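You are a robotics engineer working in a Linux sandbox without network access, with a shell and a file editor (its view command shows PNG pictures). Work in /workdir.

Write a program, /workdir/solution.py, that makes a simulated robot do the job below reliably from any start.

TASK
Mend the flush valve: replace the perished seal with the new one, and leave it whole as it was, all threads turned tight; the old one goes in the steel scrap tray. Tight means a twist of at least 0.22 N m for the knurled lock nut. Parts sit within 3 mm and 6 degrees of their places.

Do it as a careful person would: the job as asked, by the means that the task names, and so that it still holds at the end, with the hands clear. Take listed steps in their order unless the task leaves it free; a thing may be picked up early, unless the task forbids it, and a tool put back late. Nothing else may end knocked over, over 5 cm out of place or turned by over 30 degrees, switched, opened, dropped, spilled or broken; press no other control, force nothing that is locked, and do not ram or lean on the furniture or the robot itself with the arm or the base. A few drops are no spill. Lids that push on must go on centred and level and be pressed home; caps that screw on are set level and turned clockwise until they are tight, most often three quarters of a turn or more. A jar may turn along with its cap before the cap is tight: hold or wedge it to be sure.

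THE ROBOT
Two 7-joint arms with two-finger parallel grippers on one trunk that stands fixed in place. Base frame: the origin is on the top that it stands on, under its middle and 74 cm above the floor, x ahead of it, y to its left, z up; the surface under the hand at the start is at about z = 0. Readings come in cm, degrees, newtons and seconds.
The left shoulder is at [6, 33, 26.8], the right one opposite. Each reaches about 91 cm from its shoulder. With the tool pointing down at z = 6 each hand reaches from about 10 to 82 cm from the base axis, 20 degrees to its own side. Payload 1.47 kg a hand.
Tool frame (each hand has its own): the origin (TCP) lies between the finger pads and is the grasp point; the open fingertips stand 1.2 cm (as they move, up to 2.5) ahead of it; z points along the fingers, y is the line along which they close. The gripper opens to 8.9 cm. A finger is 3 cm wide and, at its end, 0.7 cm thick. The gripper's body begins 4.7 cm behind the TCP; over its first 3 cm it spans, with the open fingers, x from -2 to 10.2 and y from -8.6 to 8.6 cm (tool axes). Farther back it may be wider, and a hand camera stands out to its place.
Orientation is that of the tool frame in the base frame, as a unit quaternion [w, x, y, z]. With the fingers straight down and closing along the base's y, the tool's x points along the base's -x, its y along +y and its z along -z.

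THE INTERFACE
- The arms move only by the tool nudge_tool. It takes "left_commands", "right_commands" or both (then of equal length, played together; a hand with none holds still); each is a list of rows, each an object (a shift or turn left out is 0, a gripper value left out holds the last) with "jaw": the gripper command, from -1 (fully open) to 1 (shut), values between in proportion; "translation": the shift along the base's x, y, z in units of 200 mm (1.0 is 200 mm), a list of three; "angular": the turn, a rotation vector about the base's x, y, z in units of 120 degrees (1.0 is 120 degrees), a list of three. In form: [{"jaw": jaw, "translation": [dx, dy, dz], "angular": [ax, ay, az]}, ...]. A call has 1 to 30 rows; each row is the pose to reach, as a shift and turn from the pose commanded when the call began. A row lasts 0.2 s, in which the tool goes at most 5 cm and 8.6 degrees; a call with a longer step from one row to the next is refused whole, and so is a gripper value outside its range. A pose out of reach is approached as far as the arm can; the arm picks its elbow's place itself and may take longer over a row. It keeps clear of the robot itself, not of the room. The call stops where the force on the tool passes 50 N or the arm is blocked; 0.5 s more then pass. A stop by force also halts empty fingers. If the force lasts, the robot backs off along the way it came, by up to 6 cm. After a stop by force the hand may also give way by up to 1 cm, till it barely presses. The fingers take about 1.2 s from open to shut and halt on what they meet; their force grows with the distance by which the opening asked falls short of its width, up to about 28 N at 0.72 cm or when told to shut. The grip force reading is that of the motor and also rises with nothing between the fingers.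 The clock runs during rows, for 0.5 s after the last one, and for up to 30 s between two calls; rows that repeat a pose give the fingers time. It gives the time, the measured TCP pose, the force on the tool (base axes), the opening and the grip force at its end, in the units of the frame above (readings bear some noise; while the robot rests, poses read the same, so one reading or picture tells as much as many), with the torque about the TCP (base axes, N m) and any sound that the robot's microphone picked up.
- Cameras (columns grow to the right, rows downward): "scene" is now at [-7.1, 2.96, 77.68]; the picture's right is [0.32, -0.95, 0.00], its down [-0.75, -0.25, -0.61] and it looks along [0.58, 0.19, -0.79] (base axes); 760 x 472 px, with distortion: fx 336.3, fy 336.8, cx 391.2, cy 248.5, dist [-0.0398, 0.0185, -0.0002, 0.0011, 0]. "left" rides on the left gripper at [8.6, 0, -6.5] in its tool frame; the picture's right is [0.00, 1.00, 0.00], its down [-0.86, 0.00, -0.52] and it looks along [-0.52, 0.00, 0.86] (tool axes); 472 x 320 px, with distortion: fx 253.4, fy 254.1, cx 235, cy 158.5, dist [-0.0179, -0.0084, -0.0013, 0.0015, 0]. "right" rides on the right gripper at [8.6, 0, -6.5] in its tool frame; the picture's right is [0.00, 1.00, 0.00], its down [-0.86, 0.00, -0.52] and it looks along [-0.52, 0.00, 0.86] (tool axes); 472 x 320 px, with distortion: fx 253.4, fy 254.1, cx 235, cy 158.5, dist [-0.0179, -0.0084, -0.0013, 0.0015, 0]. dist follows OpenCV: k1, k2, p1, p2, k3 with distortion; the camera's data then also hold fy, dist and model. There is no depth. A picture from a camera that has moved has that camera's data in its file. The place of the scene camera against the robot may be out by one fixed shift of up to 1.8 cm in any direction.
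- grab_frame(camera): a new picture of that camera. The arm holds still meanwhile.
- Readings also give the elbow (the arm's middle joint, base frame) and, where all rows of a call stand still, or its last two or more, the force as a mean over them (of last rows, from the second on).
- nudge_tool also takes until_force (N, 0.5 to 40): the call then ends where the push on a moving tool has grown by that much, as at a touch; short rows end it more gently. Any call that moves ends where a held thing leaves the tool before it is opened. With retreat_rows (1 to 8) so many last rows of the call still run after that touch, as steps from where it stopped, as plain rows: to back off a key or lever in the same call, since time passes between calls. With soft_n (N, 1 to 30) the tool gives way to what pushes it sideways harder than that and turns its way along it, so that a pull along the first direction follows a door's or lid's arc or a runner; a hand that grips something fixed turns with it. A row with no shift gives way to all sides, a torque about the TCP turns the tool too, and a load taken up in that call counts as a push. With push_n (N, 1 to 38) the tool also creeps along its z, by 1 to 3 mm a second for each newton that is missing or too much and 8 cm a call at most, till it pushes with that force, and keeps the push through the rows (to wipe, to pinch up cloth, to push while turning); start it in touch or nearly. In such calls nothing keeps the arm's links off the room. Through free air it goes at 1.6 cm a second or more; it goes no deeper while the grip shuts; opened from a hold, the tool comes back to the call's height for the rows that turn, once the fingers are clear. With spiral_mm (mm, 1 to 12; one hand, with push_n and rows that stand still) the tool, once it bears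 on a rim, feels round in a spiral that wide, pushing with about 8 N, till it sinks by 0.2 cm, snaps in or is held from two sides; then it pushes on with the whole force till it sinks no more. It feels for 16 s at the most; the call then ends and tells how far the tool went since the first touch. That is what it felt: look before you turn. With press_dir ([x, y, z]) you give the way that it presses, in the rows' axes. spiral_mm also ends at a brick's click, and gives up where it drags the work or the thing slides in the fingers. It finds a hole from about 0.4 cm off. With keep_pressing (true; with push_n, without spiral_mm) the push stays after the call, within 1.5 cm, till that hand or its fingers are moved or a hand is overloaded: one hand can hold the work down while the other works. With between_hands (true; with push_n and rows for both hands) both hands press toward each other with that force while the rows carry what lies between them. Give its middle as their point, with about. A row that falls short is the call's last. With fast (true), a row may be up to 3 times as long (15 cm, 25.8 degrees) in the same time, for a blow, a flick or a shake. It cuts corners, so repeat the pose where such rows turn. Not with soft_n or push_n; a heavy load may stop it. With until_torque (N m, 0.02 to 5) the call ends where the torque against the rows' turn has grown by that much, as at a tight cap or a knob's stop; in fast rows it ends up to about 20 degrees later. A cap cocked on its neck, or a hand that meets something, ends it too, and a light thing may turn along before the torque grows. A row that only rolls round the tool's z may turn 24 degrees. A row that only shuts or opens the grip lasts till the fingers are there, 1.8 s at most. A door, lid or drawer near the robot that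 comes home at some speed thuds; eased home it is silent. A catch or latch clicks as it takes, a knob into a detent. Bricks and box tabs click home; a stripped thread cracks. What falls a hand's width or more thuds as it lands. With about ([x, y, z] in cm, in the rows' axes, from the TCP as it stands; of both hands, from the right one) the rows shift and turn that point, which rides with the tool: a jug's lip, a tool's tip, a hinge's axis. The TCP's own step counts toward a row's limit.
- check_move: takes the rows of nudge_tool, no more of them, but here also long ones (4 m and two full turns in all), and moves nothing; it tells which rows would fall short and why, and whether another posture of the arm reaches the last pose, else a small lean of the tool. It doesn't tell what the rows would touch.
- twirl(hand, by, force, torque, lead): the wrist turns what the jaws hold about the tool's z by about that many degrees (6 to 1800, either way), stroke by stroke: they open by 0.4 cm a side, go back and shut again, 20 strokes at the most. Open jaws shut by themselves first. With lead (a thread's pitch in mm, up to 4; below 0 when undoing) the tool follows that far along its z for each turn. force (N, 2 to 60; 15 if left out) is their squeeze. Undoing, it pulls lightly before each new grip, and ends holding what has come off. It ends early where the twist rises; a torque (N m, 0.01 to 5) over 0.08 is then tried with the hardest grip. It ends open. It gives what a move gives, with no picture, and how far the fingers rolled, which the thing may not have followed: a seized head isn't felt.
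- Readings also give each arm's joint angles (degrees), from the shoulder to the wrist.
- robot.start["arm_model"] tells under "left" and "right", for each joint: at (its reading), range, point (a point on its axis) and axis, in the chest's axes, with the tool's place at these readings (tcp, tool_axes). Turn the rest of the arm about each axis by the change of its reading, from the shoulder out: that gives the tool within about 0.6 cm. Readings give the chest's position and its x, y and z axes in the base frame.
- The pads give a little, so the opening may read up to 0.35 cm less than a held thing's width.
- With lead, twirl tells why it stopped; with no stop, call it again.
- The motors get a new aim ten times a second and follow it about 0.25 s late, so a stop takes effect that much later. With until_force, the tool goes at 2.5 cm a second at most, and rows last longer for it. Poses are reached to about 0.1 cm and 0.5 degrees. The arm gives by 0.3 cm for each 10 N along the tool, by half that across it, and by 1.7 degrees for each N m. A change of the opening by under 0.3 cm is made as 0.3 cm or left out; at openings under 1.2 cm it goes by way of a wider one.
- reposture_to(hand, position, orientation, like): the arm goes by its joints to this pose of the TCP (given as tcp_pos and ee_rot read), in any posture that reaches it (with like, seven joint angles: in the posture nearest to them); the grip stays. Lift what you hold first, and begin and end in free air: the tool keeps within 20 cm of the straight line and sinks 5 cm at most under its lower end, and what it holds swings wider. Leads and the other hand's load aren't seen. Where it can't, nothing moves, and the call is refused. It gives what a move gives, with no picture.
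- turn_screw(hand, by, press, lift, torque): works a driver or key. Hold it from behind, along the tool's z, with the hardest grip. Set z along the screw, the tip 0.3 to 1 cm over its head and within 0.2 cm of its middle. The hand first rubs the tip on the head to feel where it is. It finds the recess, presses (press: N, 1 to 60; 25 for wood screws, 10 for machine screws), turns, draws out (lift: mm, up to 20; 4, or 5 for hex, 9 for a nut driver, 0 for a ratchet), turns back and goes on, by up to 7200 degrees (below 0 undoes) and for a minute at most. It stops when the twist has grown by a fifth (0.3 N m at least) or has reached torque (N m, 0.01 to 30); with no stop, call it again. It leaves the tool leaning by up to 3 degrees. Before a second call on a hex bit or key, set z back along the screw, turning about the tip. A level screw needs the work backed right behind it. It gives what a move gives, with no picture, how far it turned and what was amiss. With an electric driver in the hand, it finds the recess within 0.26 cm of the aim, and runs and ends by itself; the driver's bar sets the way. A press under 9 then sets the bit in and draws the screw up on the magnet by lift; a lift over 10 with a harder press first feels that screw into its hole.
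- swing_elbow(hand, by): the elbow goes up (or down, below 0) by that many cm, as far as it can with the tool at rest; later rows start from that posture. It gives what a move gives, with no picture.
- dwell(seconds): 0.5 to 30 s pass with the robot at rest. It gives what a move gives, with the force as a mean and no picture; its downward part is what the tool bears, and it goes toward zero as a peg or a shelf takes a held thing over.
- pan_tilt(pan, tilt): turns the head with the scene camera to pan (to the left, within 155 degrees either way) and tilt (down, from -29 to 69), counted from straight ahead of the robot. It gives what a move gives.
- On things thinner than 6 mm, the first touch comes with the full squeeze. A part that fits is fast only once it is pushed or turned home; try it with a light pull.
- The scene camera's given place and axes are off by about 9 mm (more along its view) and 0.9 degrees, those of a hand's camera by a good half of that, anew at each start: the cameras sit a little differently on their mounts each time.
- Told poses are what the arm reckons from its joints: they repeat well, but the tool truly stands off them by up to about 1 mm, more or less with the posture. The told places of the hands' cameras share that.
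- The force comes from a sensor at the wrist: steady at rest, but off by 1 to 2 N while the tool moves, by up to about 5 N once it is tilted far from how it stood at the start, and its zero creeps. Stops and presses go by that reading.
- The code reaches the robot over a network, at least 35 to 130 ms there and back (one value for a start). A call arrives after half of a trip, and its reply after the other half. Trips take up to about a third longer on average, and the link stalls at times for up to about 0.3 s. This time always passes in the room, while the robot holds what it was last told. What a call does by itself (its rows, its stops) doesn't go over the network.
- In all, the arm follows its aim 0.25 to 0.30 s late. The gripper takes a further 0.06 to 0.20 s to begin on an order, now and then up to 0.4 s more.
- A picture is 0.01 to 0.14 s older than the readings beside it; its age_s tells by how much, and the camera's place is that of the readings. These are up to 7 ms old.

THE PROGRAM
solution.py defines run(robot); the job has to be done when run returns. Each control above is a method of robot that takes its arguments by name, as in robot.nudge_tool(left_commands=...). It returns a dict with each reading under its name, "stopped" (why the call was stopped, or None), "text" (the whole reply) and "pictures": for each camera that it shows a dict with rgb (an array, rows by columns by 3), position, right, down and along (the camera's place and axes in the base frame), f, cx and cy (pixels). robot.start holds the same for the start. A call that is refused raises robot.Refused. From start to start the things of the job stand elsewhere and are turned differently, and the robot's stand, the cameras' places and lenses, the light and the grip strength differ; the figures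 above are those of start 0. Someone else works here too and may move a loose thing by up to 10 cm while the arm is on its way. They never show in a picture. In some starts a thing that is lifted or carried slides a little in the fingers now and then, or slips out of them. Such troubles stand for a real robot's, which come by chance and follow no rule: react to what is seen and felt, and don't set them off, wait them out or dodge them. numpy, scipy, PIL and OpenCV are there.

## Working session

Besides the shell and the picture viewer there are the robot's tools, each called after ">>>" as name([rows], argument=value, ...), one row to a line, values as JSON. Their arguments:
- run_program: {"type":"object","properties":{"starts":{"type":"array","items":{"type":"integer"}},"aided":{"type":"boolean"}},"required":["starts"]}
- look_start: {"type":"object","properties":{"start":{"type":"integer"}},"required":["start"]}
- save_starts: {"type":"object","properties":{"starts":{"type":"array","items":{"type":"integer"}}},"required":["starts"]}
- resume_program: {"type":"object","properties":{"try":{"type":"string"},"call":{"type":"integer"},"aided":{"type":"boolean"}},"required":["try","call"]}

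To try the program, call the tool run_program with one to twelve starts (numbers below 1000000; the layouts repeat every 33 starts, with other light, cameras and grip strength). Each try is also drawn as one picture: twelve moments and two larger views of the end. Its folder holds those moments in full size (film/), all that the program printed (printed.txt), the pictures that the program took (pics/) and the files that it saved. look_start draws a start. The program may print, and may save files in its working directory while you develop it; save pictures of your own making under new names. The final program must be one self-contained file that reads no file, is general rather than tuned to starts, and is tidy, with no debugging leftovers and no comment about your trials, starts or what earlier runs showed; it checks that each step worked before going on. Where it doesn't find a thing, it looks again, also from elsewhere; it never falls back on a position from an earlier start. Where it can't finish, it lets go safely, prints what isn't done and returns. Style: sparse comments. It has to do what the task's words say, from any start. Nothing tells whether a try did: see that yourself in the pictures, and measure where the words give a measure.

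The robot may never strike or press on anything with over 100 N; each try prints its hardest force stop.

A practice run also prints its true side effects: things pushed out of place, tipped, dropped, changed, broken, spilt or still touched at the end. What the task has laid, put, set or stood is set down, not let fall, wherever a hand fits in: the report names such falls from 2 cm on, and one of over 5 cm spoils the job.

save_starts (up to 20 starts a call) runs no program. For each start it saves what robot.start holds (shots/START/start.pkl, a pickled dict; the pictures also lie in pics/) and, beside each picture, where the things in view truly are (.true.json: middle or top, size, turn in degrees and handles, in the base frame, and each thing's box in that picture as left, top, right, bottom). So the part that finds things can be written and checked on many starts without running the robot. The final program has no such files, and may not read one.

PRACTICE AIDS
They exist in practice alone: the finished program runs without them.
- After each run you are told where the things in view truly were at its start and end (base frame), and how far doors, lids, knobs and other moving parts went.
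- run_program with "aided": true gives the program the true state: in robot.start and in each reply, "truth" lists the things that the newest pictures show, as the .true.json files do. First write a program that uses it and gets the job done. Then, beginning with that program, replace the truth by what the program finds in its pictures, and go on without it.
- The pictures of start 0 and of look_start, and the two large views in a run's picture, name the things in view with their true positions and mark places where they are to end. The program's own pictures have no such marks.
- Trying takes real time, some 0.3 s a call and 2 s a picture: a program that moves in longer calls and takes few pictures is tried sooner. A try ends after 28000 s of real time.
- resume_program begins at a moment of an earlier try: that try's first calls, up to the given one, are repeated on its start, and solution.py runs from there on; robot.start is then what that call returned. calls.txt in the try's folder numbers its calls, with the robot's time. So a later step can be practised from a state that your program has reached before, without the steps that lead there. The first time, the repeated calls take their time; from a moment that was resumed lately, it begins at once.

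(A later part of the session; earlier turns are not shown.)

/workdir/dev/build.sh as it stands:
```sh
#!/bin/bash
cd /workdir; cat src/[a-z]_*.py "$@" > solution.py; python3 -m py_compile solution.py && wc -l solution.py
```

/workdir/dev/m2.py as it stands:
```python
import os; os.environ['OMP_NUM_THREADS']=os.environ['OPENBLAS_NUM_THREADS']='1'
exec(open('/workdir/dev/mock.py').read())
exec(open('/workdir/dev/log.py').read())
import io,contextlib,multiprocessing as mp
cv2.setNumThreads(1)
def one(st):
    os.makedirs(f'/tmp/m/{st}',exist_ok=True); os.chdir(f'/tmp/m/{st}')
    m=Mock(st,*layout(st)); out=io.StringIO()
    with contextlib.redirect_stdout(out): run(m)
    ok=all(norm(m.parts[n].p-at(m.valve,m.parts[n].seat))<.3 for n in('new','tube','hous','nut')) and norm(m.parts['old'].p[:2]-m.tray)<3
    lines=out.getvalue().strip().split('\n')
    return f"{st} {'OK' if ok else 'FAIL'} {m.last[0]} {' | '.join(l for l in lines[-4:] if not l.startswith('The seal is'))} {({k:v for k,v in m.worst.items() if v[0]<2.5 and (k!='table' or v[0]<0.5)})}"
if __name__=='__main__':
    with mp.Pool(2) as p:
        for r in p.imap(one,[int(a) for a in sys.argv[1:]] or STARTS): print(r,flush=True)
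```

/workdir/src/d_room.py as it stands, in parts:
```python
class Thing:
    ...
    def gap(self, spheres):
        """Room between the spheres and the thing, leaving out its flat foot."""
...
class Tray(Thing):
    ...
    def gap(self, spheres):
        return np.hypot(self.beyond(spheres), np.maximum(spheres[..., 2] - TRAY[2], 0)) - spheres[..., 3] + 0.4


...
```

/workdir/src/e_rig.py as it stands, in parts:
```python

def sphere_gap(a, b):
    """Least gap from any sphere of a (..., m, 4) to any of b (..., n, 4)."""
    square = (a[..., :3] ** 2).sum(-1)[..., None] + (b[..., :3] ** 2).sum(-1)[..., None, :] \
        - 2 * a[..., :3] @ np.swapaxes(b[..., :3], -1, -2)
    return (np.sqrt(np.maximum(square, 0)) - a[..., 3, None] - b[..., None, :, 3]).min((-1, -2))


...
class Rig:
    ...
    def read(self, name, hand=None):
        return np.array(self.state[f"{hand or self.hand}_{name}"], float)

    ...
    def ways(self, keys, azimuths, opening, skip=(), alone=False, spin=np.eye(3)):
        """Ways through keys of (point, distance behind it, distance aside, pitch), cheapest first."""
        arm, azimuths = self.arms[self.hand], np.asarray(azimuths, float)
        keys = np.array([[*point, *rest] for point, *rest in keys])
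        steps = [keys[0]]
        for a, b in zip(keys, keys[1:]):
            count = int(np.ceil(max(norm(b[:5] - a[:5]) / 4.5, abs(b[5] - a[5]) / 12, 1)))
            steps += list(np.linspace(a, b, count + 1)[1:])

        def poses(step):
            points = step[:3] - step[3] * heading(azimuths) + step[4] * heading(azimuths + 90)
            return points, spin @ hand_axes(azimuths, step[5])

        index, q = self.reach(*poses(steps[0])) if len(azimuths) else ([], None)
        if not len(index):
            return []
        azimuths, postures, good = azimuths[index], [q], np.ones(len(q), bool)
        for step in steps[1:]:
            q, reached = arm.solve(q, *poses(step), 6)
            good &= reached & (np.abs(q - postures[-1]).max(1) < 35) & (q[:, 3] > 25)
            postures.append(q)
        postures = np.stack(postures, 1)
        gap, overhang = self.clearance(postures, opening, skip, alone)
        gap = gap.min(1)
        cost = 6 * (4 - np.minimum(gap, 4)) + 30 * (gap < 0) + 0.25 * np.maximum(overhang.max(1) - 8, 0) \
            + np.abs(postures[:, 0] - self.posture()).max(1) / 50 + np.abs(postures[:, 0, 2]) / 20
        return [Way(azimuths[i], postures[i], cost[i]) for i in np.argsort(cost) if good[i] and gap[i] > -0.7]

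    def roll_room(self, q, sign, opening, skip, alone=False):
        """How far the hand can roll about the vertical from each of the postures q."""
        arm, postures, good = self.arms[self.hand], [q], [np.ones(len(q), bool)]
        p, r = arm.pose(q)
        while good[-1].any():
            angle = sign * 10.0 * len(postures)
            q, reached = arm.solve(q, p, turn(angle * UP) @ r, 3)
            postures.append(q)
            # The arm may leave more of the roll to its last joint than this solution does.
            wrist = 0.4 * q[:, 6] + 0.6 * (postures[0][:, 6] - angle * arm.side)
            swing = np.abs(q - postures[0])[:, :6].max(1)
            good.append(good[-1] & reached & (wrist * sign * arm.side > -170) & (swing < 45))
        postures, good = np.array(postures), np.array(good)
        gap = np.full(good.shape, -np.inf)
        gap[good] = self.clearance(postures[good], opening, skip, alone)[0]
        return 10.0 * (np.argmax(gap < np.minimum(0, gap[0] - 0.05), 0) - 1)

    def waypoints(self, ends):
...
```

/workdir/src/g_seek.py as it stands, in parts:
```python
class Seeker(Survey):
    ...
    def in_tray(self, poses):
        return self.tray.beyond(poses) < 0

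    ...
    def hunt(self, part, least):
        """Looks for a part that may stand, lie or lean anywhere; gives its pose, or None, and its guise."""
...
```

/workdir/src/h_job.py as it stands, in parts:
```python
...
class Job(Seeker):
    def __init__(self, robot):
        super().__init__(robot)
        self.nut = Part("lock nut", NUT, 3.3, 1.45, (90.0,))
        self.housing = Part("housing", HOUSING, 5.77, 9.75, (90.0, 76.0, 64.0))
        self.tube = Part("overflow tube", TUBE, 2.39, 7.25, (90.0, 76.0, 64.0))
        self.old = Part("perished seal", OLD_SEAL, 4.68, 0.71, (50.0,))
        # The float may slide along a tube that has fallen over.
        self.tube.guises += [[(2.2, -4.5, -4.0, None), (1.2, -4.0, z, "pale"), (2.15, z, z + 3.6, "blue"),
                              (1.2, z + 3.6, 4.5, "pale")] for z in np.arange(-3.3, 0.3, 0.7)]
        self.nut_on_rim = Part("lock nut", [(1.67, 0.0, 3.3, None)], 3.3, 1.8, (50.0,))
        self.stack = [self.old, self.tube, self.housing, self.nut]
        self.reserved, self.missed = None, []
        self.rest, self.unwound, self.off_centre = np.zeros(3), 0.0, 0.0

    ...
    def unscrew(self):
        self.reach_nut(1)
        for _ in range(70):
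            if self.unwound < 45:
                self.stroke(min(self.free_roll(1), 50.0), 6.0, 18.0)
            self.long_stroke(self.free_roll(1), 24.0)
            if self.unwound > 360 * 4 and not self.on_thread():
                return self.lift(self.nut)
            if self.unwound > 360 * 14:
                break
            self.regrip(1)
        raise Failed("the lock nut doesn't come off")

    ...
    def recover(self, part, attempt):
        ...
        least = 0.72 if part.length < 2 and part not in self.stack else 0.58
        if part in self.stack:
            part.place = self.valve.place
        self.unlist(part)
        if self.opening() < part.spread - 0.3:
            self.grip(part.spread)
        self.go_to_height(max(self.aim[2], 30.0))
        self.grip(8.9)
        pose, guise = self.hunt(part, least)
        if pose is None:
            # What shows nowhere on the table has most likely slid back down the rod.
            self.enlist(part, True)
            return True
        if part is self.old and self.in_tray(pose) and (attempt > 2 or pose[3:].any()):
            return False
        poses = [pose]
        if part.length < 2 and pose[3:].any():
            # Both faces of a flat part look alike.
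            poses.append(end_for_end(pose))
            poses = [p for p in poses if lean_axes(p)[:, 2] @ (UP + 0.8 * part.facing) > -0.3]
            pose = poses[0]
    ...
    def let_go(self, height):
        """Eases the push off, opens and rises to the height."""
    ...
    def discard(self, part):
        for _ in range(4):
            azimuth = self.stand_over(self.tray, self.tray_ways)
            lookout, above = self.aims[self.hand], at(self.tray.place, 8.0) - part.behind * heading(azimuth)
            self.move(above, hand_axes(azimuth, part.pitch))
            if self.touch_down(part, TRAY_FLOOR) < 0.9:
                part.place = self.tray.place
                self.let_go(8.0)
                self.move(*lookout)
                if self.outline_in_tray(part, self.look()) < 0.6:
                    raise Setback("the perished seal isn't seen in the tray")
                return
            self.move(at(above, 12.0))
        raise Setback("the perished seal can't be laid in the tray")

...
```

```bash
cd /workdir && python3 - <<'E'
p='src/e_rig.py'; s=open(p).read()
s=s.replace('''        return 10.0 * (np.argmax(gap < np.minimum(0, gap[0] - 0.05), 0) - 1)
''','''        ample, bare = (10.0 * (np.argmax(gap < np.minimum(least, gap[0] - 0.05), 0) - 1) for least in (0, LEAST_GAP))
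        return np.where(ample < 60, bare, ample)
''')
s=s.replace("if good[i] and gap[i] > -0.7]","if good[i] and gap[i] > LEAST_GAP]")
s=s.replace('''

def sphere_gap(a, b):''','''

# Clearances count from safety margins, of which this much may be used up in tight places.
LEAST_GAP = -0.7


def sphere_gap(a, b):''')
open(p,'w').write(s)
p='src/h_job.py'; s=open(p).read()
assert s.count("range(70)")==2
s=s.replace("range(70)","range(120)")
open(p,'w').write(s)
E
awk 'length>120{print FILENAME": "FNR}' src/*.py; dev/build.sh dev/log.py; timeout 500 python3 dev/m2.py 7 4 2>&1 | tail
```

```text
2160 solution.py
7 FAIL r Trying again: the perished seal can't be gripped | Stopped: the perished seal can't be gripped | Not done: lay the perished seal in the scrap tray; put on the new seal; put on the overflow tube; put on the housing; screw the lock nut on tight | calls 446 sim 594.3 real 63 {'mast': (0.6, 180), 'table': (0.1, 185)}
4 FAIL r Trying again: the perished seal can't be gripped | Stopped: the perished seal can't be gripped | Not done: lay the perished seal in the scrap tray; put on the new seal; put on the overflow tube; put on the housing; screw the lock nut on tight | calls 505 sim 676.6 real 95 {'mast': (2.0, 202), 'table': (0.1, 155), 'box0': (0.6, 365)}
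```

```bash
cd /workdir && python3 - <<'E'
p='src/h_job.py'; s=open(p).read()
s=s.replace("        self.reserved, self.missed = None, []\n","        self.reserved, self.missed, self.discarded = None, [], False\n")
s=s.replace('''                part.place = self.tray.place
                self.let_go(8.0)
''','''                self.let_go(8.0)
                part.place, self.discarded = self.tray.place, True
''')
s=s.replace('''        pose, guise = self.hunt(part, least)
        if pose is None:
''','''        pose, guise = self.hunt(part, least)
        if part is self.old and self.discarded and (pose is None or self.in_tray(pose)):
            return False
        if pose is None:
''')
open(p,'w').write(s)
E
dev/build.sh dev/log.py; grep -n "locate\|hunt\|def look" dev/m2.py | head
```

```text
2162 solution.py
```

```bash
cd /workdir && cat dev/m2.py | head -40; grep -n "locate\|hunt" dev/*.py | grep -v "solution_\|log.py" | head
```

```text
import os; os.environ['OMP_NUM_THREADS']=os.environ['OPENBLAS_NUM_THREADS']='1'
exec(open('/workdir/dev/mock.py').read())
exec(open('/workdir/dev/log.py').read())
import io,contextlib,multiprocessing as mp
cv2.setNumThreads(1)
def one(st):
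    os.makedirs(f'/tmp/m/{st}',exist_ok=True); os.chdir(f'/tmp/m/{st}')
    m=Mock(st,*layout(st)); out=io.StringIO()
    with contextlib.redirect_stdout(out): run(m)
    ok=all(norm(m.parts[n].p-at(m.valve,m.parts[n].seat))<.3 for n in('new','tube','hous','nut')) and norm(m.parts['old'].p[:2]-m.tray)<3
    lines=out.getvalue().strip().split('\n')
    return f"{st} {'OK' if ok else 'FAIL'} {m.last[0]} {' | '.join(l for l in lines[-4:] if not l.startswith('The seal is'))} {({k:v for k,v in m.worst.items() if v[0]<2.5 and (k!='table' or v[0]<0.5)})}"
if __name__=='__main__':
    with mp.Pool(2) as p:
        for r in p.imap(one,[int(a) for a in sys.argv[1:]] or STARTS): print(r,flush=True)
dev/data.py:12:        if '* locate' in l: locs[last]=eval(l.split('* locate')[1])
dev/ev2.py:1:"""uncalibrated locate scores; tray scores; two-view fits of dropped parts"""
```

```bash
cd /workdir && grep -n "class Mock" -A3 dev/mock.py | head; grep -n "render\|rgb" dev/mock.py | head; sed -n '/def picture/,/return/p' dev/mock.py | head -40
```

```text
14:class Mock:
15-    Refused=Refused
16-    def __init__(s,st,T,table,seed=0):
17-        s.start=dict(load(st)); s.state={k:v for k,v in s.start.items() if k not in('pictures','arm_model')}
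41:        pic['dist']=np.zeros(5); H,W=pic['rgb'].shape[:2]
66:        pic['rgb']=(im+s.rng.normal(0,2,im.shape[:2])[...,None]).clip(0,255).astype(np.uint8)
    def picture(s,c):
        pic=dict(s.cam0[c])
        if c=='scene':
            a,t=s.pan; R=hand_axes(a,t); pic.update(position=np.array([-7.,0,78])+2*heading(a),along=R[:,2],down=R[:,0],right=-R[:,1])
            pic['right']=np.cross(pic['down'],pic['along'])
        else:
            p,R=s.K[c].pose(s.q[c]); n=np.hypot(.86,.52)
            pic.update(position=p+R@[8.6,0,-6.5],right=R@[0,1,0],down=R@[-.86/n,0,-.52/n],along=R@[-.52/n,0,.86/n])
        pic['dist']=np.zeros(5); H,W=pic['rgb'].shape[:2]
        u,v=np.meshgrid(np.arange(W),np.arange(H)); eye=pic['position']
        rays=(((u-pic['cx'])/pic['f'])[...,None]*pic['right']+((v-pic['cy'])/pic['fy'])[...,None]*pic['down']+pic['along']).astype(np.float32)
        t=np.where(rays[...,2]<-1e-3,-eye[2]/np.minimum(rays[...,2],-1e-3),1e5); g=eye+t[...,None]*rays
        cen,sides,half=s.table; on=(np.abs((g[...,:2]-cen)@sides)<half).all(-1)
        im=np.where(on[...,None],[190,160,115],[120,120,118]).astype(np.float32); t=np.where(on,t,1e5)
        def put(tt,col,sl=np.s_[:,:]):
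            m=tt<t[sl]; t[sl][m]=tt[m]; im[sl][m]=col if np.ndim(col)==1 else col[m]
        def window(c,r):
            l=(c-eye); z=l@pic['along']
            if z<-r: return None
```

```bash
cd /workdir && timeout 550 python3 dev/m2.py 7 0 2>&1 | tail; echo "Job.outline_in_tray = lambda *a: 1.0" > /tmp/stub; sed -i "s|^import io,contextlib,multiprocessing as mp|Job.outline_in_tray = lambda *a: 1.0\n&|" dev/m2.py; dev/build.sh dev/log.py
```

```text
7 OK r Trying again: the perished seal isn't seen in the tray | calls 452 sim 575.0 real 48 {'mast': (0.6, 180), 'table': (0.1, 185)}
0 OK l Trying again: the perished seal isn't seen in the tray | calls 280 sim 400.9 real 37 {'table': (0.1, 105), 'edge': (-4.4, 8)}
2162 solution.py
```

>>> run_program(starts=[139,172,80,81,82,83,84,85,86,87,91,93], aided=true)

```text
start 139: the program ran to its end; ended at 656 s after 435 calls; force stops 0; side effects: none; picture: runs/040_start139/film.png
truly, at the start (base frame, cm): flush valve base middle [3.0, -19.4, 8.1], turned -99.0 degrees; valve housing middle [3.0, -19.4, 7.8], turned -99.0 degrees; knurled lock nut middle [3.0, -19.4, 15.2], turned -99.0 degrees; scrap top [17.6, 6.4, 0.4], turned -76.0 degrees; valve leaflet middle [39.7, -27.4, 13.3], turned -93.0 degrees; small t-shirt middle [37.8, -61.1, 3.2], its own corners (two of the hem, then the upper outer ends) [[29.9, -61.5, 0.1], [37.1, -60.7, 0.1], [42.7, -70.9, 0.1], [32.3, -53.4, 0.1]], the middle of its top edge [46.2, -63.3, 0.5], 21% lying open; purple towel middle [35.8, 17.2, 1.8], its own corners [[33.6, 24.0, 0.3], [26.6, 9.3, 0.3], [47.6, 7.5, 0.3], [35.6, 22.7, 4.8]], 32% lying open; steel scrap tray middle [17.6, 6.4, 1.4], turned -76.0 degrees; seal board middle [9.2,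 -52.4, 1.4], turned -112.0 degrees
truly, at the end (base frame, cm): flush valve base middle [3.1, -19.5, 8.1], turned -104.0 degrees; valve housing middle [3.0, -19.4, 7.8], turned -104.0 degrees; knurled lock nut middle [3.1, -19.5, 15.2], turned -141.0 degrees; perished seal middle [17.8, 6.4, 0.7], turned 39.0 degrees; scrap top [17.6, 6.4, 0.4], turned -76.0 degrees; radiator bleed key middle [67.6, 19.5, 0.0], turned to -0.0 degrees (shut 0.0, open 90.0); steel scrap tray middle [17.6, 6.4, 1.4], turned -76.0 degrees; valve leaflet middle [39.7, -27.4, 13.3], turned -93.0 degrees; purple towel middle [35.8, 17.2, 1.8], its own corners [[33.6, 24.0, 0.3], [26.6, 9.3, 0.3], [47.6, 7.5, 0.3], [35.6, 22.7, 4.8]], 32% lying open; seal board middle [9.2, -52.4, 1.4], turned -112.0 degrees
truly, parts that move: radiator bleed key turns from 0 (shut) to 90 (open) degrees: -0 at the start, -0 to -0 on the way, -0 at the end
The seal is replaced and the lock nut is tight.
calls 435 sim 655.5 real 1830

start 172: the program ran to its end; ended at 618 s after 414 calls; force stops 0; side effects: none; picture: runs/040_start172/film.png
truly, at the start (base frame, cm): flush valve base middle [3.0, -19.4, 8.1], turned -99.0 degrees; valve housing middle [3.0, -19.4, 7.8], turned -99.0 degrees; knurled lock nut middle [3.0, -19.4, 15.2], turned -99.0 degrees; scrap top [17.6, 6.4, 0.4], turned -76.0 degrees; small t-shirt middle [37.8, -61.1, 3.2], its own corners (two of the hem, then the upper outer ends) [[29.9, -61.5, 0.1], [37.1, -60.7, 0.1], [42.7, -70.9, 0.1], [32.3, -53.4, 0.1]], the middle of its top edge [46.2, -63.3, 0.5], 21% lying open; valve leaflet middle [39.7, -27.4, 13.3], turned -93.0 degrees; purple towel middle [35.8, 17.2, 1.8], its own corners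 [[33.6, 24.0, 0.3], [26.6, 9.3, 0.3], [47.6, 7.5, 0.3], [35.6, 22.7, 4.8]], 32% lying open; seal board middle [9.2, -52.4, 1.4], turned -112.0 degrees; steel scrap tray middle [17.6, 6.4, 1.4], turned -76.0 degrees
truly, at the end (base frame, cm): flush valve base middle [3.3, -20.0, 8.1], turned -100.0 degrees; valve housing middle [3.2, -20.1, 7.8], turned -101.0 degrees; knurled lock nut middle [3.3, -20.0, 15.2], turned -70.0 degrees; perished seal middle [17.5, 5.8, 0.7], turned 120.0 degrees; scrap top [17.6, 6.5, 0.4], turned -76.0 degrees; purple towel middle [35.8, 17.2, 1.8], its own corners [[33.6, 24.0, 0.3], [26.6, 9.3, 0.3], [47.6, 7.5, 0.3], [35.6, 22.7, 4.8]], 32% lying open; steel scrap tray middle [17.6, 6.5, 1.4], turned -76.0 degrees; valve leaflet middle [39.7, -27.4, 13.3], turned -93.0 degrees; seal board middle [9.2, -52.4, 1.4], turned -112.0 degrees
The seal is replaced and the lock nut is tight.
calls 414 sim 617.6 real 1725

start 80: the program ran to its end; ended at 426 s after 259 calls; force stops 0; side effects: none; picture: runs/040_start80/film.png
truly, at the start (base frame, cm): flush valve base middle [45.3, 18.9, 8.1], turned -155.0 degrees; new seal middle [22.6, 14.1, 2.3], turned -145.0 degrees; overflow tube middle [45.3, 18.9, 8.2], turned -155.0 degrees; valve float middle [45.3, 18.9, 6.0], turned -155.0 degrees; valve housing middle [45.3, 18.9, 7.8], turned -155.0 degrees; knurled lock nut middle [45.3, 18.9, 15.2], turned -155.0 degrees; perished seal middle [45.3, 18.9, 3.5], turned -155.0 degrees; scrap top [79.1, 11.1, 0.4], turned -179.0 degrees; valve leaflet middle [52.0, -14.9, 13.3], turned 174.0 degrees; seal board middle [22.6, 14.1, 1.4], turned -145.0 degrees; small t-shirt middle [13.9, -12.8,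 3.2], its own corners (two of the hem, then the upper outer ends) [[13.5, -4.9, 0.1], [14.3, -12.1, 0.1], [4.1, -17.7, 0.1], [21.6, -7.3, 0.1]], the middle of its top edge [11.7, -21.2, 0.5], 21% lying open; steel scrap tray middle [79.1, 11.1, 1.4], turned -179.0 degrees
truly, at the end (base frame, cm): flush valve base middle [45.2, 18.6, 8.1], turned -151.0 degrees; new seal middle [45.2, 18.6, 3.5], turned -56.0 degrees; overflow tube middle [45.2, 18.6, 8.2], turned -153.0 degrees; valve float middle [45.2, 18.6, 6.0], turned -153.0 degrees; valve housing middle [45.2, 18.6, 7.8], turned -152.0 degrees; knurled lock nut middle [45.2, 18.6, 15.2], turned -92.0 degrees; perished seal middle [78.8, 10.7, 0.7], turned -122.0 degrees; scrap top [79.2, 11.1, 0.4], turned -179.0 degrees; valve leaflet middle [52.0, -14.9, 13.3], turned 174.0 degrees; candle middle [40.0, -59.0, 29.8], turned 180.0 degrees; potted plant middle [25.0, -58.0, 38.5], turned 180.0 degrees; seal board middle [22.6, 14.1, 1.4], turned -145.0 degrees
The seal is replaced and the lock nut is tight.
calls 259 sim 425.6 real 1116

start 81: the program ran to its end; ended at 522 s after 349 calls; force stops 0; side effects: none; picture: runs/040_start81/film.png
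truly, at the start (base frame, cm): flush valve base middle [21.1, -23.6, 8.1], turned -127.0 degrees; valve housing middle [21.1, -23.6, 7.8], turned -127.0 degrees; knurled lock nut middle [21.1, -23.6, 15.2], turned -127.0 degrees; perished seal middle [21.1, -23.6, 3.5], turned -127.0 degrees; scrap top [13.4, 10.4, 0.4], turned -68.0 degrees; small t-shirt middle [42.8, -56.1, 3.2], its own corners (two of the hem, then the upper outer ends) [[34.9, -56.5, 0.1], [42.1, -55.7, 0.1], [47.7, -65.9, 0.1], [37.3, -48.4, 0.1]], the middle of its top edge [51.2, -58.3, 0.5], 21% lying open; valve leaflet middle [46.1, -18.3, 13.3], turned -83.0 degrees; seal board middle [13.8, -51.9, 1.4], turned -119.0 degrees; purple towel middle [40.8, 22.3, 1.8], its own corners [[38.6, 29.0, 0.3], [31.6, 14.3, 0.3], [52.6, 12.5, 0.3], [40.6, 27.7, 4.8]], 32% lying open
truly, at the end (base frame, cm): flush valve base middle [21.4, -24.1, 8.1], turned -116.0 degrees; new seal middle [21.4, -24.1, 3.5], turned 22.0 degrees; overflow tube middle [21.5, -24.1, 8.2], turned -116.0 degrees; valve float middle [21.5, -24.2, 6.0], turned -116.0 degrees; valve housing middle [21.5, -24.1, 7.8], turned -117.0 degrees; knurled lock nut middle [21.4, -24.1, 15.2], turned -97.0 degrees; perished seal middle [13.7, 10.4, 0.7], turned 101.0 degrees; scrap top [13.4, 10.5, 0.4], turned -68.0 degrees; valve leaflet middle [46.1, -18.3, 13.3], turned -83.0 degrees; purple towel middle [40.8, 22.3, 1.8], its own corners [[38.6, 29.0, 0.3], [31.6, 14.3, 0.3], [52.6, 12.5, 0.3], [40.6, 27.7, 4.8]], 32% lying open; seal board middle [13.8, -51.9, 1.4], turned -119.0 degrees
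The seal is replaced and the lock nut is tight.
calls 349 sim 522.0 real 1553

start 82: the program ran to its end; ended at 472 s after 271 calls; force stops 0; side effects: none; picture: runs/040_start82/film.png
truly, at the start (base frame, cm): flush valve base middle [47.1, 19.1, 8.1], turned 165.0 degrees; new seal middle [25.0, 25.3, 2.3], turned 166.0 degrees; overflow tube middle [47.1, 19.1, 8.2], turned 165.0 degrees; valve float middle [47.1, 19.1, 6.0], turned 165.0 degrees; valve housing middle [47.1, 19.1, 7.8], turned 165.0 degrees; knurled lock nut middle [47.1, 19.1, 15.2], turned 165.0 degrees; perished seal middle [47.1, 19.1, 3.5], turned 165.0 degrees; scrap top [84.2, 30.3, 0.4], turned 172.0 degrees; valve leaflet middle [51.0, -15.5, 13.3], turned 171.0 degrees; seal board middle [25.0, 25.3, 1.4], turned 166.0 degrees; small t-shirt middle [13.9, -12.8, 3.2], its own corners (two of the hem, then the upper outer ends) [[13.5, -4.9, 0.1], [14.3, -12.1, 0.1], [4.1, -17.7, 0.1], [21.6, -7.3, 0.1]], the middle of its top edge [11.7, -21.2, 0.5], 21% lying open
truly, at the end (base frame, cm): flush valve base middle [47.0, 19.3, 8.1], turned 172.0 degrees; new seal middle [47.1, 19.3, 3.5], turned 65.0 degrees; overflow tube middle [47.0, 19.3, 8.2], turned 172.0 degrees; valve float middle [47.0, 19.2, 6.0], turned 169.0 degrees; valve housing middle [47.1, 19.3, 7.8], turned 172.0 degrees; knurled lock nut middle [47.0, 19.3, 15.2], turned -56.0 degrees; perished seal middle [84.3, 31.2, 0.7], turned -57.0 degrees; scrap top [84.2, 30.3, 0.4], turned 172.0 degrees; valve leaflet middle [51.0, -15.5, 13.3], turned 171.0 degrees; seal board middle [25.0, 25.3, 1.4], turned 166.0 degrees
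Trying again: the overflow tube slipped out of the fingers
The seal is replaced and the lock nut is tight.
calls 271 sim 471.6 real 1236

start 83: the program ran to its end; ended at 518 s after 341 calls; force stops 0; side effects: none; picture: runs/040_start83/film.png
truly, at the start (base frame, cm): flush valve base middle [3.6, -11.0, 8.1], turned 178.0 degrees; new seal middle [7.2, -50.4, 2.3], turned -62.0 degrees; valve housing middle [3.6, -11.0, 7.8], turned 178.0 degrees; knurled lock nut middle [3.6, -11.0, 15.2], turned 178.0 degrees; scrap top [1.3, 14.8, 0.4], turned -99.0 degrees; valve leaflet middle [44.7, -13.6, 13.3], turned -75.0 degrees; small t-shirt middle [42.8, -56.1, 3.2], its own corners (two of the hem, then the upper outer ends) [[34.9, -56.5, 0.1], [42.1, -55.7, 0.1], [47.7, -65.9, 0.1], [37.3, -48.4, 0.1]], the middle of its top edge [51.2, -58.3, 0.5], 21% lying open; purple towel middle [40.8, 22.2, 1.8], its own corners [[38.6, 29.0, 0.3], [31.6, 14.3, 0.3], [52.6, 12.5, 0.3], [40.6, 27.7, 4.8]], 32% lying open
truly, at the end (base frame, cm): flush valve base middle [4.2, -11.3, 8.1], turned 175.0 degrees; overflow tube middle [4.2, -11.3, 8.2], turned 174.0 degrees; valve housing middle [4.3, -11.3, 7.8], turned 174.0 degrees; knurled lock nut middle [4.2, -11.3, 15.2], turned 139.0 degrees; perished seal middle [1.5, 14.9, 0.7], turned 150.0 degrees; scrap top [1.3, 14.9, 0.4], turned -99.0 degrees; steel scrap tray middle [1.3, 14.9, 1.4], turned -99.0 degrees; purple towel middle [40.8, 22.2, 1.8], its own corners [[38.6, 29.0, 0.3], [31.6, 14.3, 0.3], [52.6, 12.5, 0.3], [40.6, 27.7, 4.8]], 32% lying open
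The seal is replaced and the lock nut is tight.
calls 341 sim 517.6 real 1446

start 84: the program ran to its end; ended at 557 s after 366 calls; force stops 0; side effects: none; picture: runs/040_start84/film.png
truly, at the start (base frame, cm): flush valve base middle [7.3, -18.4, 8.1], turned -124.0 degrees; new seal middle [0.8, -54.0, 2.3], turned -98.0 degrees; valve housing middle [7.3, -18.4, 7.8], turned -124.0 degrees; knurled lock nut middle [7.3, -18.4, 15.2], turned -124.0 degrees; scrap top [11.9, 12.7, 0.4], turned -115.0 degrees; valve leaflet middle [41.3, -27.3, 13.3], turned -70.0 degrees; small t-shirt middle [37.8, -61.1, 3.2], its own corners (two of the hem, then the upper outer ends) [[29.9, -61.5, 0.1], [37.1, -60.7, 0.1], [42.7, -70.9, 0.1], [32.3, -53.4, 0.1]], the middle of its top edge [46.2, -63.3, 0.5], 21% lying open; purple towel middle [35.8, 17.2, 1.8], its own corners [[33.6, 24.0, 0.3], [26.6, 9.3, 0.3], [47.6, 7.5, 0.3], [35.6, 22.7, 4.8]], 32% lying open
truly, at the end (base frame, cm): flush valve base middle [7.9, -18.5, 8.1], turned -148.0 degrees; overflow tube middle [7.9, -18.4, 8.2], turned -148.0 degrees; valve float middle [7.8, -18.5, 6.0], turned -148.0 degrees; valve housing middle [8.0, -18.4, 7.8], turned -148.0 degrees; knurled lock nut middle [7.9, -18.5, 15.2], turned 169.0 degrees; perished seal middle [12.0, 12.8, 0.7], turned 105.0 degrees; scrap top [11.9, 12.8, 0.4], turned -115.0 degrees; purple towel middle [35.8, 17.2, 1.8], its own corners [[33.6, 24.0, 0.3], [26.6, 9.3, 0.3], [47.6, 7.5, 0.3], [35.6, 22.7, 4.8]], 32% lying open; valve leaflet middle [41.3, -27.3, 13.3], turned -70.0 degrees; steel scrap tray middle [11.9, 12.8, 1.4], turned -115.0 degrees
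The seal is replaced and the lock nut is tight.
calls 366 sim 557.4 real 1514

start 85: the program ran to its end; ended at 544 s after 352 calls; force stops 0; side effects: none; picture: runs/040_start85/film.png
truly, at the start (base frame, cm): flush valve base middle [16.7, -21.9, 8.1], turned -47.0 degrees; valve housing middle [16.7, -21.9, 7.8], turned -47.0 degrees; knurled lock nut middle [16.7, -21.9, 15.2], turned -47.0 degrees; perished seal middle [16.7, -21.9, 3.5], turned -47.0 degrees; scrap top [7.8, 14.4, 0.4], turned -119.0 degrees; valve leaflet middle [46.0, -22.0, 13.3], turned -87.0 degrees; small t-shirt middle [42.8, -56.1, 3.2], its own corners (two of the hem, then the upper outer ends) [[34.9, -56.5, 0.1], [42.1, -55.7, 0.1], [47.7, -65.9, 0.1], [37.3, -48.4, 0.1]], the middle of its top edge [51.2, -58.3, 0.5], 21% lying open; purple towel middle [40.8, 22.2, 1.8], its own corners [[38.6, 29.0, 0.3], [31.6, 14.3, 0.3], [52.6, 12.5, 0.3], [40.6, 27.7, 4.8]], 32% lying open
truly, at the end (base frame, cm): flush valve base middle [16.0, -22.0, 8.1], turned -49.0 degrees; new seal middle [16.0, -21.9, 3.5], turned 20.0 degrees; overflow tube middle [16.0, -22.0, 8.2], turned -47.0 degrees; valve float middle [16.0, -22.0, 6.0], turned -47.0 degrees; valve housing middle [15.9, -22.0, 7.8], turned -48.0 degrees; knurled lock nut middle [16.0, -22.0, 15.2], turned 25.0 degrees; perished seal middle [7.7, 14.4, 0.7], turned -165.0 degrees; scrap top [7.8, 14.4, 0.4], turned -119.0 degrees; valve leaflet middle [46.0, -22.0, 13.3], turned -87.0 degrees; seal board middle [8.3, -47.5, 1.4], turned -127.0 degrees; purple towel middle [40.8, 22.2, 1.8], its own corners [[38.6, 29.0, 0.3], [31.6, 14.3, 0.3], [52.6, 12.5, 0.3], [40.6, 27.7, 4.8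]], 32% lying open
The seal is replaced and the lock nut is tight.
calls 352 sim 544.1 real 1566

start 86: the program ran to its end; ended at 517 s after 339 calls; force stops 0; side effects: none; picture: runs/040_start86/film.png
truly, at the start (base frame, cm): flush valve base middle [23.9, -28.8, 8.1], turned -81.0 degrees; overflow tube middle [23.9, -28.8, 8.2], turned -81.0 degrees; valve float middle [23.9, -28.8, 6.0], turned -81.0 degrees; valve housing middle [23.9, -28.8, 7.8], turned -81.0 degrees; knurled lock nut middle [23.9, -28.8, 15.2], turned -81.0 degrees; perished seal middle [23.9, -28.8, 3.5], turned -81.0 degrees; scrap top [21.0, 8.5, 0.4], turned -84.0 degrees; small t-shirt middle [42.8, -56.1, 3.2], its own corners (two of the hem, then the upper outer ends) [[34.9, -56.5, 0.1], [42.1, -55.7, 0.1], [47.7, -65.9, 0.1], [37.3, -48.4, 0.1]], the middle of its top edge [51.2, -58.3, 0.5], 21% lying open; valve leaflet middle [47.2, -21.4, 13.3], turned -86.0 degrees; steel scrap tray middle [21.0, 8.5, 1.4], turned -84.0 degrees; purple towel middle [40.8, 22.3, 1.8], its own corners [[38.6, 29.0, 0.3], [31.6, 14.3, 0.3], [52.6, 12.5, 0.3], [40.6, 27.7, 4.8]], 32% lying open
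truly, at the end (base frame, cm): flush valve base middle [23.3, -29.3, 8.1], turned -77.0 degrees; new seal middle [23.3, -29.3, 3.5], turned 66.0 degrees; overflow tube middle [23.3, -29.4, 8.2], turned -77.0 degrees; valve float middle [23.3, -29.4, 6.0], turned -77.0 degrees; valve housing middle [23.2, -29.3, 7.8], turned -77.0 degrees; knurled lock nut middle [23.3, -29.3, 15.2], turned -42.0 degrees; perished seal middle [21.0, 8.5, 0.7], turned 12.0 degrees; scrap top [21.0, 8.5, 0.4], turned -84.0 degrees; valve leaflet middle [47.2, -21.4, 13.3], turned -86.0 degrees; purple towel middle [40.8, 22.3, 1.8], its own corners [[38.6, 29.0, 0.3], [31.6, 14.3, 0.3], [52.6, 12.5, 0.3], [40.6, 27.7, 4.8]], 32% lying open; seal board middle [13.1, -48.3, 1.4], turned -73.0 degrees; small t-shirt middle [42.8, -56.1, 3.2], its own corners (two of the hem, then the upper outer ends) [[34.9, -56.5, 0.1], [42.1, -55.7, 0.1], [47.7, -65.9, 0.1], [37.3, -48.4, 0.1]], the middle of its top edge [51.2, -58.3, 0.5], 21% lying open
The seal is replaced and the lock nut is tight.
calls 339 sim 517.1 real 1402

start 87: the program ran to its end; ended at 547 s after 370 calls; force stops 0; side effects: none; picture: runs/040_start87/film.png
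truly, at the start (base frame, cm): flush valve base middle [22.2, -34.4, 8.1], turned -101.0 degrees; new seal middle [6.7, -45.8, 2.3], turned -85.0 degrees; overflow tube middle [22.2, -34.4, 8.2], turned -101.0 degrees; valve float middle [22.2, -34.4, 6.0], turned -101.0 degrees; valve housing middle [22.2, -34.4, 7.8], turned -101.0 degrees; knurled lock nut middle [22.2, -34.4, 15.2], turned -101.0 degrees; perished seal middle [22.2, -34.4, 3.5], turned -101.0 degrees; scrap top [4.6, 14.5, 0.4], turned -86.0 degrees; valve leaflet middle [44.4, -18.3, 13.3], turned -84.0 degrees; purple towel middle [40.8, 22.3, 1.8], its own corners [[38.6, 29.0, 0.3], [31.6, 14.3, 0.3], [52.6, 12.5, 0.3], [40.6, 27.7, 4.8]], 32% lying open; seal board middle [6.7, -45.8, 1.4], turned -85.0 degrees
truly, at the end (base frame, cm): flush valve base middle [21.8, -34.2, 8.1], turned -98.0 degrees; new seal middle [21.7, -34.3, 3.5], turned -101.0 degrees; overflow tube middle [21.7, -34.2, 8.2], turned -98.0 degrees; valve float middle [21.6, -34.2, 6.0], turned -98.0 degrees; valve housing middle [21.8, -34.2, 7.8], turned -99.0 degrees; knurled lock nut middle [21.8, -34.2, 15.2], turned 22.0 degrees; perished seal middle [4.8, 14.4, 0.7], turned -24.0 degrees; scrap top [4.6, 14.5, 0.4], turned -86.0 degrees; valve leaflet middle [44.4, -18.3, 13.3], turned -84.0 degrees; seal board middle [6.7, -45.8, 1.4], turned -85.0 degrees; small t-shirt middle [42.8, -56.1, 3.2], its own corners (two of the hem, then the upper outer ends) [[34.9, -56.5, 0.1], [42.1, -55.7, 0.1], [47.7, -65.9, 0.1], [37.3, -48.4, 0.1]], the middle of its top edge [51.2, -58.3, 0.5], 21% lying open; purple towel middle [40.8, 22.3, 1.8], its own corners [[38.6, 29.0, 0.3], [31.6, 14.3, 0.3], [52.6, 12.5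, 0.3], [40.6, 27.7, 4.8]], 32% lying open
The seal is replaced and the lock nut is tight.
calls 370 sim 546.9 real 1503

start 91: the program ran to its end; ended at 552 s after 344 calls; force stops 0; side effects: none; picture: runs/040_start91/film.png
truly, at the start (base frame, cm): flush valve base middle [23.8, -30.8, 8.1], turned -50.0 degrees; new seal middle [2.1, -47.3, 2.3], turned -90.0 degrees; valve housing middle [23.8, -30.8, 7.8], turned -50.0 degrees; knurled lock nut middle [23.8, -30.8, 15.2], turned -50.0 degrees; perished seal middle [23.8, -30.8, 3.5], turned -50.0 degrees; scrap top [7.0, 13.9, 0.4], turned -97.0 degrees; small t-shirt middle [42.8, -56.1, 3.2], its own corners (two of the hem, then the upper outer ends) [[34.9, -56.5, 0.1], [42.1, -55.7, 0.1], [47.7, -65.9, 0.1], [37.3, -48.4, 0.1]], the middle of its top edge [51.2, -58.3, 0.5], 21% lying open; valve leaflet middle [45.7, -20.2, 13.3], turned -83.0 degrees; purple towel middle [40.8, 22.2, 1.8], its own corners [[38.6, 29.0, 0.3], [31.6, 14.3, 0.3], [52.6, 12.5, 0.3], [40.6, 27.7, 4.8]], 32% lying open
truly, at the end (base frame, cm): flush valve base middle [23.8, -30.8, 8.1], turned -45.0 degrees; new seal middle [23.7, -30.9, 3.5], turned 64.0 degrees; overflow tube middle [23.8, -30.9, 8.2], turned -45.0 degrees; valve float middle [23.8, -30.9, 6.0], turned -45.0 degrees; valve housing middle [23.8, -30.9, 7.8], turned -45.0 degrees; knurled lock nut middle [23.8, -30.8, 15.2], turned 27.0 degrees; perished seal middle [7.2, 14.1, 0.7], turned -151.0 degrees; scrap top [7.0, 13.9, 0.4], turned -97.0 degrees; valve leaflet middle [45.7, -20.2, 13.3], turned -83.0 degrees; seal board middle [2.1, -47.3, 1.4], turned -90.0 degrees; purple towel middle [40.8, 22.2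, 1.8], its own corners [[38.6, 29.0, 0.3], [31.6, 14.3, 0.3], [52.6, 12.5, 0.3], [40.6, 27.7, 4.8]], 32% lying open; small t-shirt middle [42.8, -56.1, 3.2], its own corners (two of the hem, then the upper outer ends) [[34.9, -56.5, 0.1], [42.1, -55.7, 0.1], [47.7, -65.9, 0.1], [37.3, -48.4, 0.1]], the middle of its top edge [51.2, -58.3, 0.5], 21% lying open
The seal is replaced and the lock nut is tight.
calls 344 sim 551.5 real 1504

start 93: the program ran to its end; ended at 542 s after 360 calls; force stops 0; side effects: none; picture: runs/040_start93/film.png
truly, at the start (base frame, cm): flush valve base middle [1.6, 17.8, 8.1], turned -43.0 degrees; new seal middle [15.9, -18.4, 2.3], turned -61.0 degrees; valve housing middle [1.6, 17.8, 7.8], turned -43.0 degrees; knurled lock nut middle [1.6, 17.8, 15.2], turned -43.0 degrees; valve leaflet middle [44.2, 9.0, 13.3], turned -84.0 degrees; purple towel middle [40.8, 52.2, 1.8], its own corners [[38.6, 59.0, 0.3], [31.6, 44.3, 0.3], [52.6, 42.5, 0.3], [40.6, 57.7, 4.8]], 32% lying open; small t-shirt middle [42.8, -26.1, 3.2], its own corners (two of the hem, then the upper outer ends) [[34.9, -26.5, 0.1], [42.1, -25.7, 0.1], [47.7, -35.9, 0.1], [37.3, -18.4, 0.1]], the middle of its top edge [51.2, -28.3, 0.5], 21% lying open
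truly, at the end (base frame, cm): flush valve base middle [1.5, 18.3, 8.1], turned -38.0 degrees; new seal middle [1.5, 18.2, 3.5], turned -148.0 degrees; valve housing middle [1.5, 18.2, 7.8], turned -38.0 degrees; knurled lock nut middle [1.5, 18.3, 15.2], turned -77.0 degrees; small t-shirt middle [42.8, -26.1, 3.2], its own corners (two of the hem, then the upper outer ends) [[34.9, -26.5, 0.1], [42.1, -25.7, 0.1], [47.7, -35.9, 0.1], [37.3, -18.4, 0.1]], the middle of its top edge [51.2, -28.3, 0.5], 21% lying open
The seal is replaced and the lock nut is tight.
calls 360 sim 541.8 real 1513
```

```bash
cd /workdir && ls src dev && wc -l src/*.py && ls runs | tail -15 && cat dev/build.sh
```

```text
dev:
at.py
brief.sh
build.sh
cal.py
cam.py
cmd.py
col.py
data.py
e1.py
e10.py
e11.py
e12.py
e2.py
e3.py
e4.py
e5.py
e6.py
e7.py
e8.py
e9.py
ev1.py
ev2.py
ev3.py
ev4.py
ev5.py
events.py
fitk.py
head.py
k0.py
k1.py
k2.py
k3.py
layouts.pkl
layouts.py
lib.py
list.py
loc.py
log.py
m1.py
m2.py
m3.py
mock.py
mock0.py
mont.py
show.sh
solution_037.py
strokes.py
t1.py
t2.py
v0.py
v1.py
v2.py
v3.py
v4.py
v5.py
v6.py
x1.py

src:
a_geom.py
b_arm.py
c_vision.py
d_room.py
e_rig.py
f_survey.py
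g_seek.py
h_job.py
   90 src/a_geom.py
  116 src/b_arm.py
  357 src/c_vision.py
  161 src/d_room.py
  287 src/e_rig.py
  155 src/f_survey.py
  141 src/g_seek.py
  687 src/h_job.py
 1994 total
039_start77
039_start78
039_start79
040_start139
040_start172
040_start80
040_start81
040_start82
040_start83
040_start84
040_start85
040_start86
040_start87
040_start91
040_start93
#!/bin/bash
cd /workdir; cat src/[a-z]_*.py "$@" > solution.py; python3 -m py_compile solution.py && wc -l solution.py
```

```bash
cd /workdir && ls runs/040_start84 && wc -l runs/040_start84/log.txt && cat dev/log.py | head -120
```

```text
calls.txt
film
film.png
log.txt
pics
printed.txt
replay.pkl
solution.py
654 runs/040_start84/log.txt


import pickle, sys, time, traceback, os
REPLAY = None
DROP = None
UPTO = None


class Logger:
    SHORT = {'flush valve base': 'base', 'new seal': 'new', 'overflow tube': 'tube', 'valve housing': 'hous',
             'knurled lock nut': 'nut', 'perished seal': 'old', 'scrap': 'tray', 'seal board': 'board'}

    def __init__(s, robot):
        s.r, s.Refused, s.start = robot, robot.Refused, robot.start
        s.record, s.old, s.truth, s.job = [], [], {}, None
        s.file = open('log.txt', 'w')
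        if REPLAY:
            s.start, old = pickle.load(open(REPLAY[0], 'rb'))
            s.old = old[:REPLAY[1]]
        s.state = dict(s.start)
        s.cpu = time.process_time()
        s.note(s.start)

    def say(s, *a):
        print(*a, file=s.file, flush=True)

    def note(s, rep):
        t = rep.get('truth') or []
        if isinstance(t, dict): t = t.get('things', [])
        out = []
        for x in t:
            n = s.SHORT.get(x['name'])
            if n:
                v = (x.get('centre') or x.get('top'), x.get('yaw'), x.get('tilt'))
                if s.truth.get(n) != v: out.append(f'{n}{v[0]}/{v[1]}' + (f'/tilt{v[2]}' if v[2] else ''))
                s.truth[n] = v
        if out: s.say('      TRUE', *out)

    def inject(s, name, kw, names):
        "practice only: let go of the load in mid-carry"
        j = s.job
        if not DROP or not j or not j.load or name not in ('nudge_tool', 'reposture_to'): return None
        if not hasattr(j, 'drops'):
            j.drops, j.rng = [], np.random.default_rng(int(abs(sum(s.start['right_joint angles']) + s.start['pictures']['scene']['cx']) * 100) + DROP.get('seed', 0))
        part, h = j.load, j.hand
        chance = DROP.get(part.name.split()[0], 0) * (1.0 if name == 'reposture_to' else 0.3)
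        where = DROP.get('where', {}).get(part.name.split()[0])
        if 'one' in DROP:
            if not hasattr(j, 'victim'): j.victim = DROP['one'][j.rng.integers(len(DROP['one']))]
            if part.name.split()[0] != j.victim: return None
            chance = 0.45 if 'lift' in names else 0.25 if name == 'reposture_to' else 0.1
        if where: chance = float('.'.join(names).startswith(where))
        if j.drops.count(part.name) >= DROP.get('each', 1) or len(j.drops) >= DROP.get('most', 3) or j.rng.uniform() > chance: return None
        u = j.rng.uniform(0.1, 0.9)
        if name == 'reposture_to':
            q = j.posture() + u * (np.array(kw['like']) - j.posture())
            p, r = j.arms[h].pose(q)
            try: s.r.reposture_to(hand=h, position=p.tolist(), orientation=to_quat(r), like=q.tolist())
            except s.Refused: return None
        else:
            rows = kw[h + '_commands']
            if 'until_force' in kw or len(rows) < 2 or norm(np.array(rows[-1]['translation'])) < 0.15: return None
            s.r.nudge_tool(**{h + '_commands': rows[:max(1, int(u * len(rows)))]})
        j.drops.append(part.name)
        s.r.nudge_tool(**{h + '_commands': [{'jaw': 1 - 2 * (part.width + 1.0) / 8.9}] * 4})
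        rep = s.r.nudge_tool(**{h + '_commands': [{'jaw': 1.0}]})
        rep['stopped'] = 'the held thing left the tool'
        s.say('    ! INJECTED DROP', part.name)
        print('! drop', part.name, 'at', len(s.record) + 1, names[0], np.round(rep[h + '_tcp_pos']))
        return rep

    def __getattr__(s, name):
        def call(**kw):
            cpu = time.process_time() - s.cpu
            names = [f.name for f in traceback.extract_stack()[:-1]]
            names = [n for n in names[names.index('mend') + 1 if 'mend' in names else 0:] if n not in ('call', 'rows', 'shift')]
            n = len(s.record)
            try:
                if n < len(s.old):
                    assert s.old[n][0] == name, (n, name, s.old[n][0])
                    rep = s.old[n][2]
                    if isinstance(rep, str): raise s.Refused(rep)
                else:
                    rep = s.inject(name, kw, names) or getattr(s.r, name)(**kw)
            except s.Refused as e:
                s.record.append((name, kw, str(e)))
                s.say(n + 1, '.'.join(names), 'REFUSED', str(e)[:300])
                s.cpu = time.process_time()
                raise
            s.record.append((name, kw, rep))
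            s.state.update(rep)
            h = kw.get('hand') or ('left' if 'left_commands' in kw else 'right' if 'right_commands' in kw else kw.get('camera'))
            line = f"{n + 1} t={s.state['time']:.1f}" + (f' cpu={cpu:.1f}' if cpu > 0.3 else '') + ' ' + '.'.join(names)
            if name in ('nudge_tool', 'reposture_to'):
                g = lambda k, f: '[' + ' '.join(f % v for v in s.state[h + '_' + k]) + ']'
                line += f" {h[0].upper()} p{g('tcp_pos', '%.2f')} az{azimuth_of(from_quat(s.state[h + '_ee_rot'])):.0f} F{g('force', '%.1f')} Mz{s.state[h + '_moment'][2]:.3f} w{s.state[h + '_opening']:.2f}"
                if name == 'reposture_to': line += f" q{g('joint angles', '%.0f')}"
            elif h: line += ' ' + h
            extra = [l for l in rep['text'].split('\n') if l.strip() and not l.startswith(('left', 'right', 'chest', 'head', 'time', 'hardest', 'stops so'))]
            if name != 'grab_frame' and extra: line += ' >> ' + ' | '.join(extra)[:200]
            s.say(line)
            s.note(rep)
            s.cpu = time.process_time()
            return rep
        return call


def traced(name, show):
    inner = getattr(Job, name)

    def outer(self, *a, **k):
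        r = inner(self, *a, **k)
        self.robot.say('    *', name, show(self, r, *a))
        return r
    outer.__code__ = outer.__code__.replace(co_name='call')
    setattr(Job, name, outer)


R2 = lambda v: None if v is None else np.round(v, 2).tolist()
traced('locate', lambda j, r, t, *a: (t.name, r, R2(t.place)))
```

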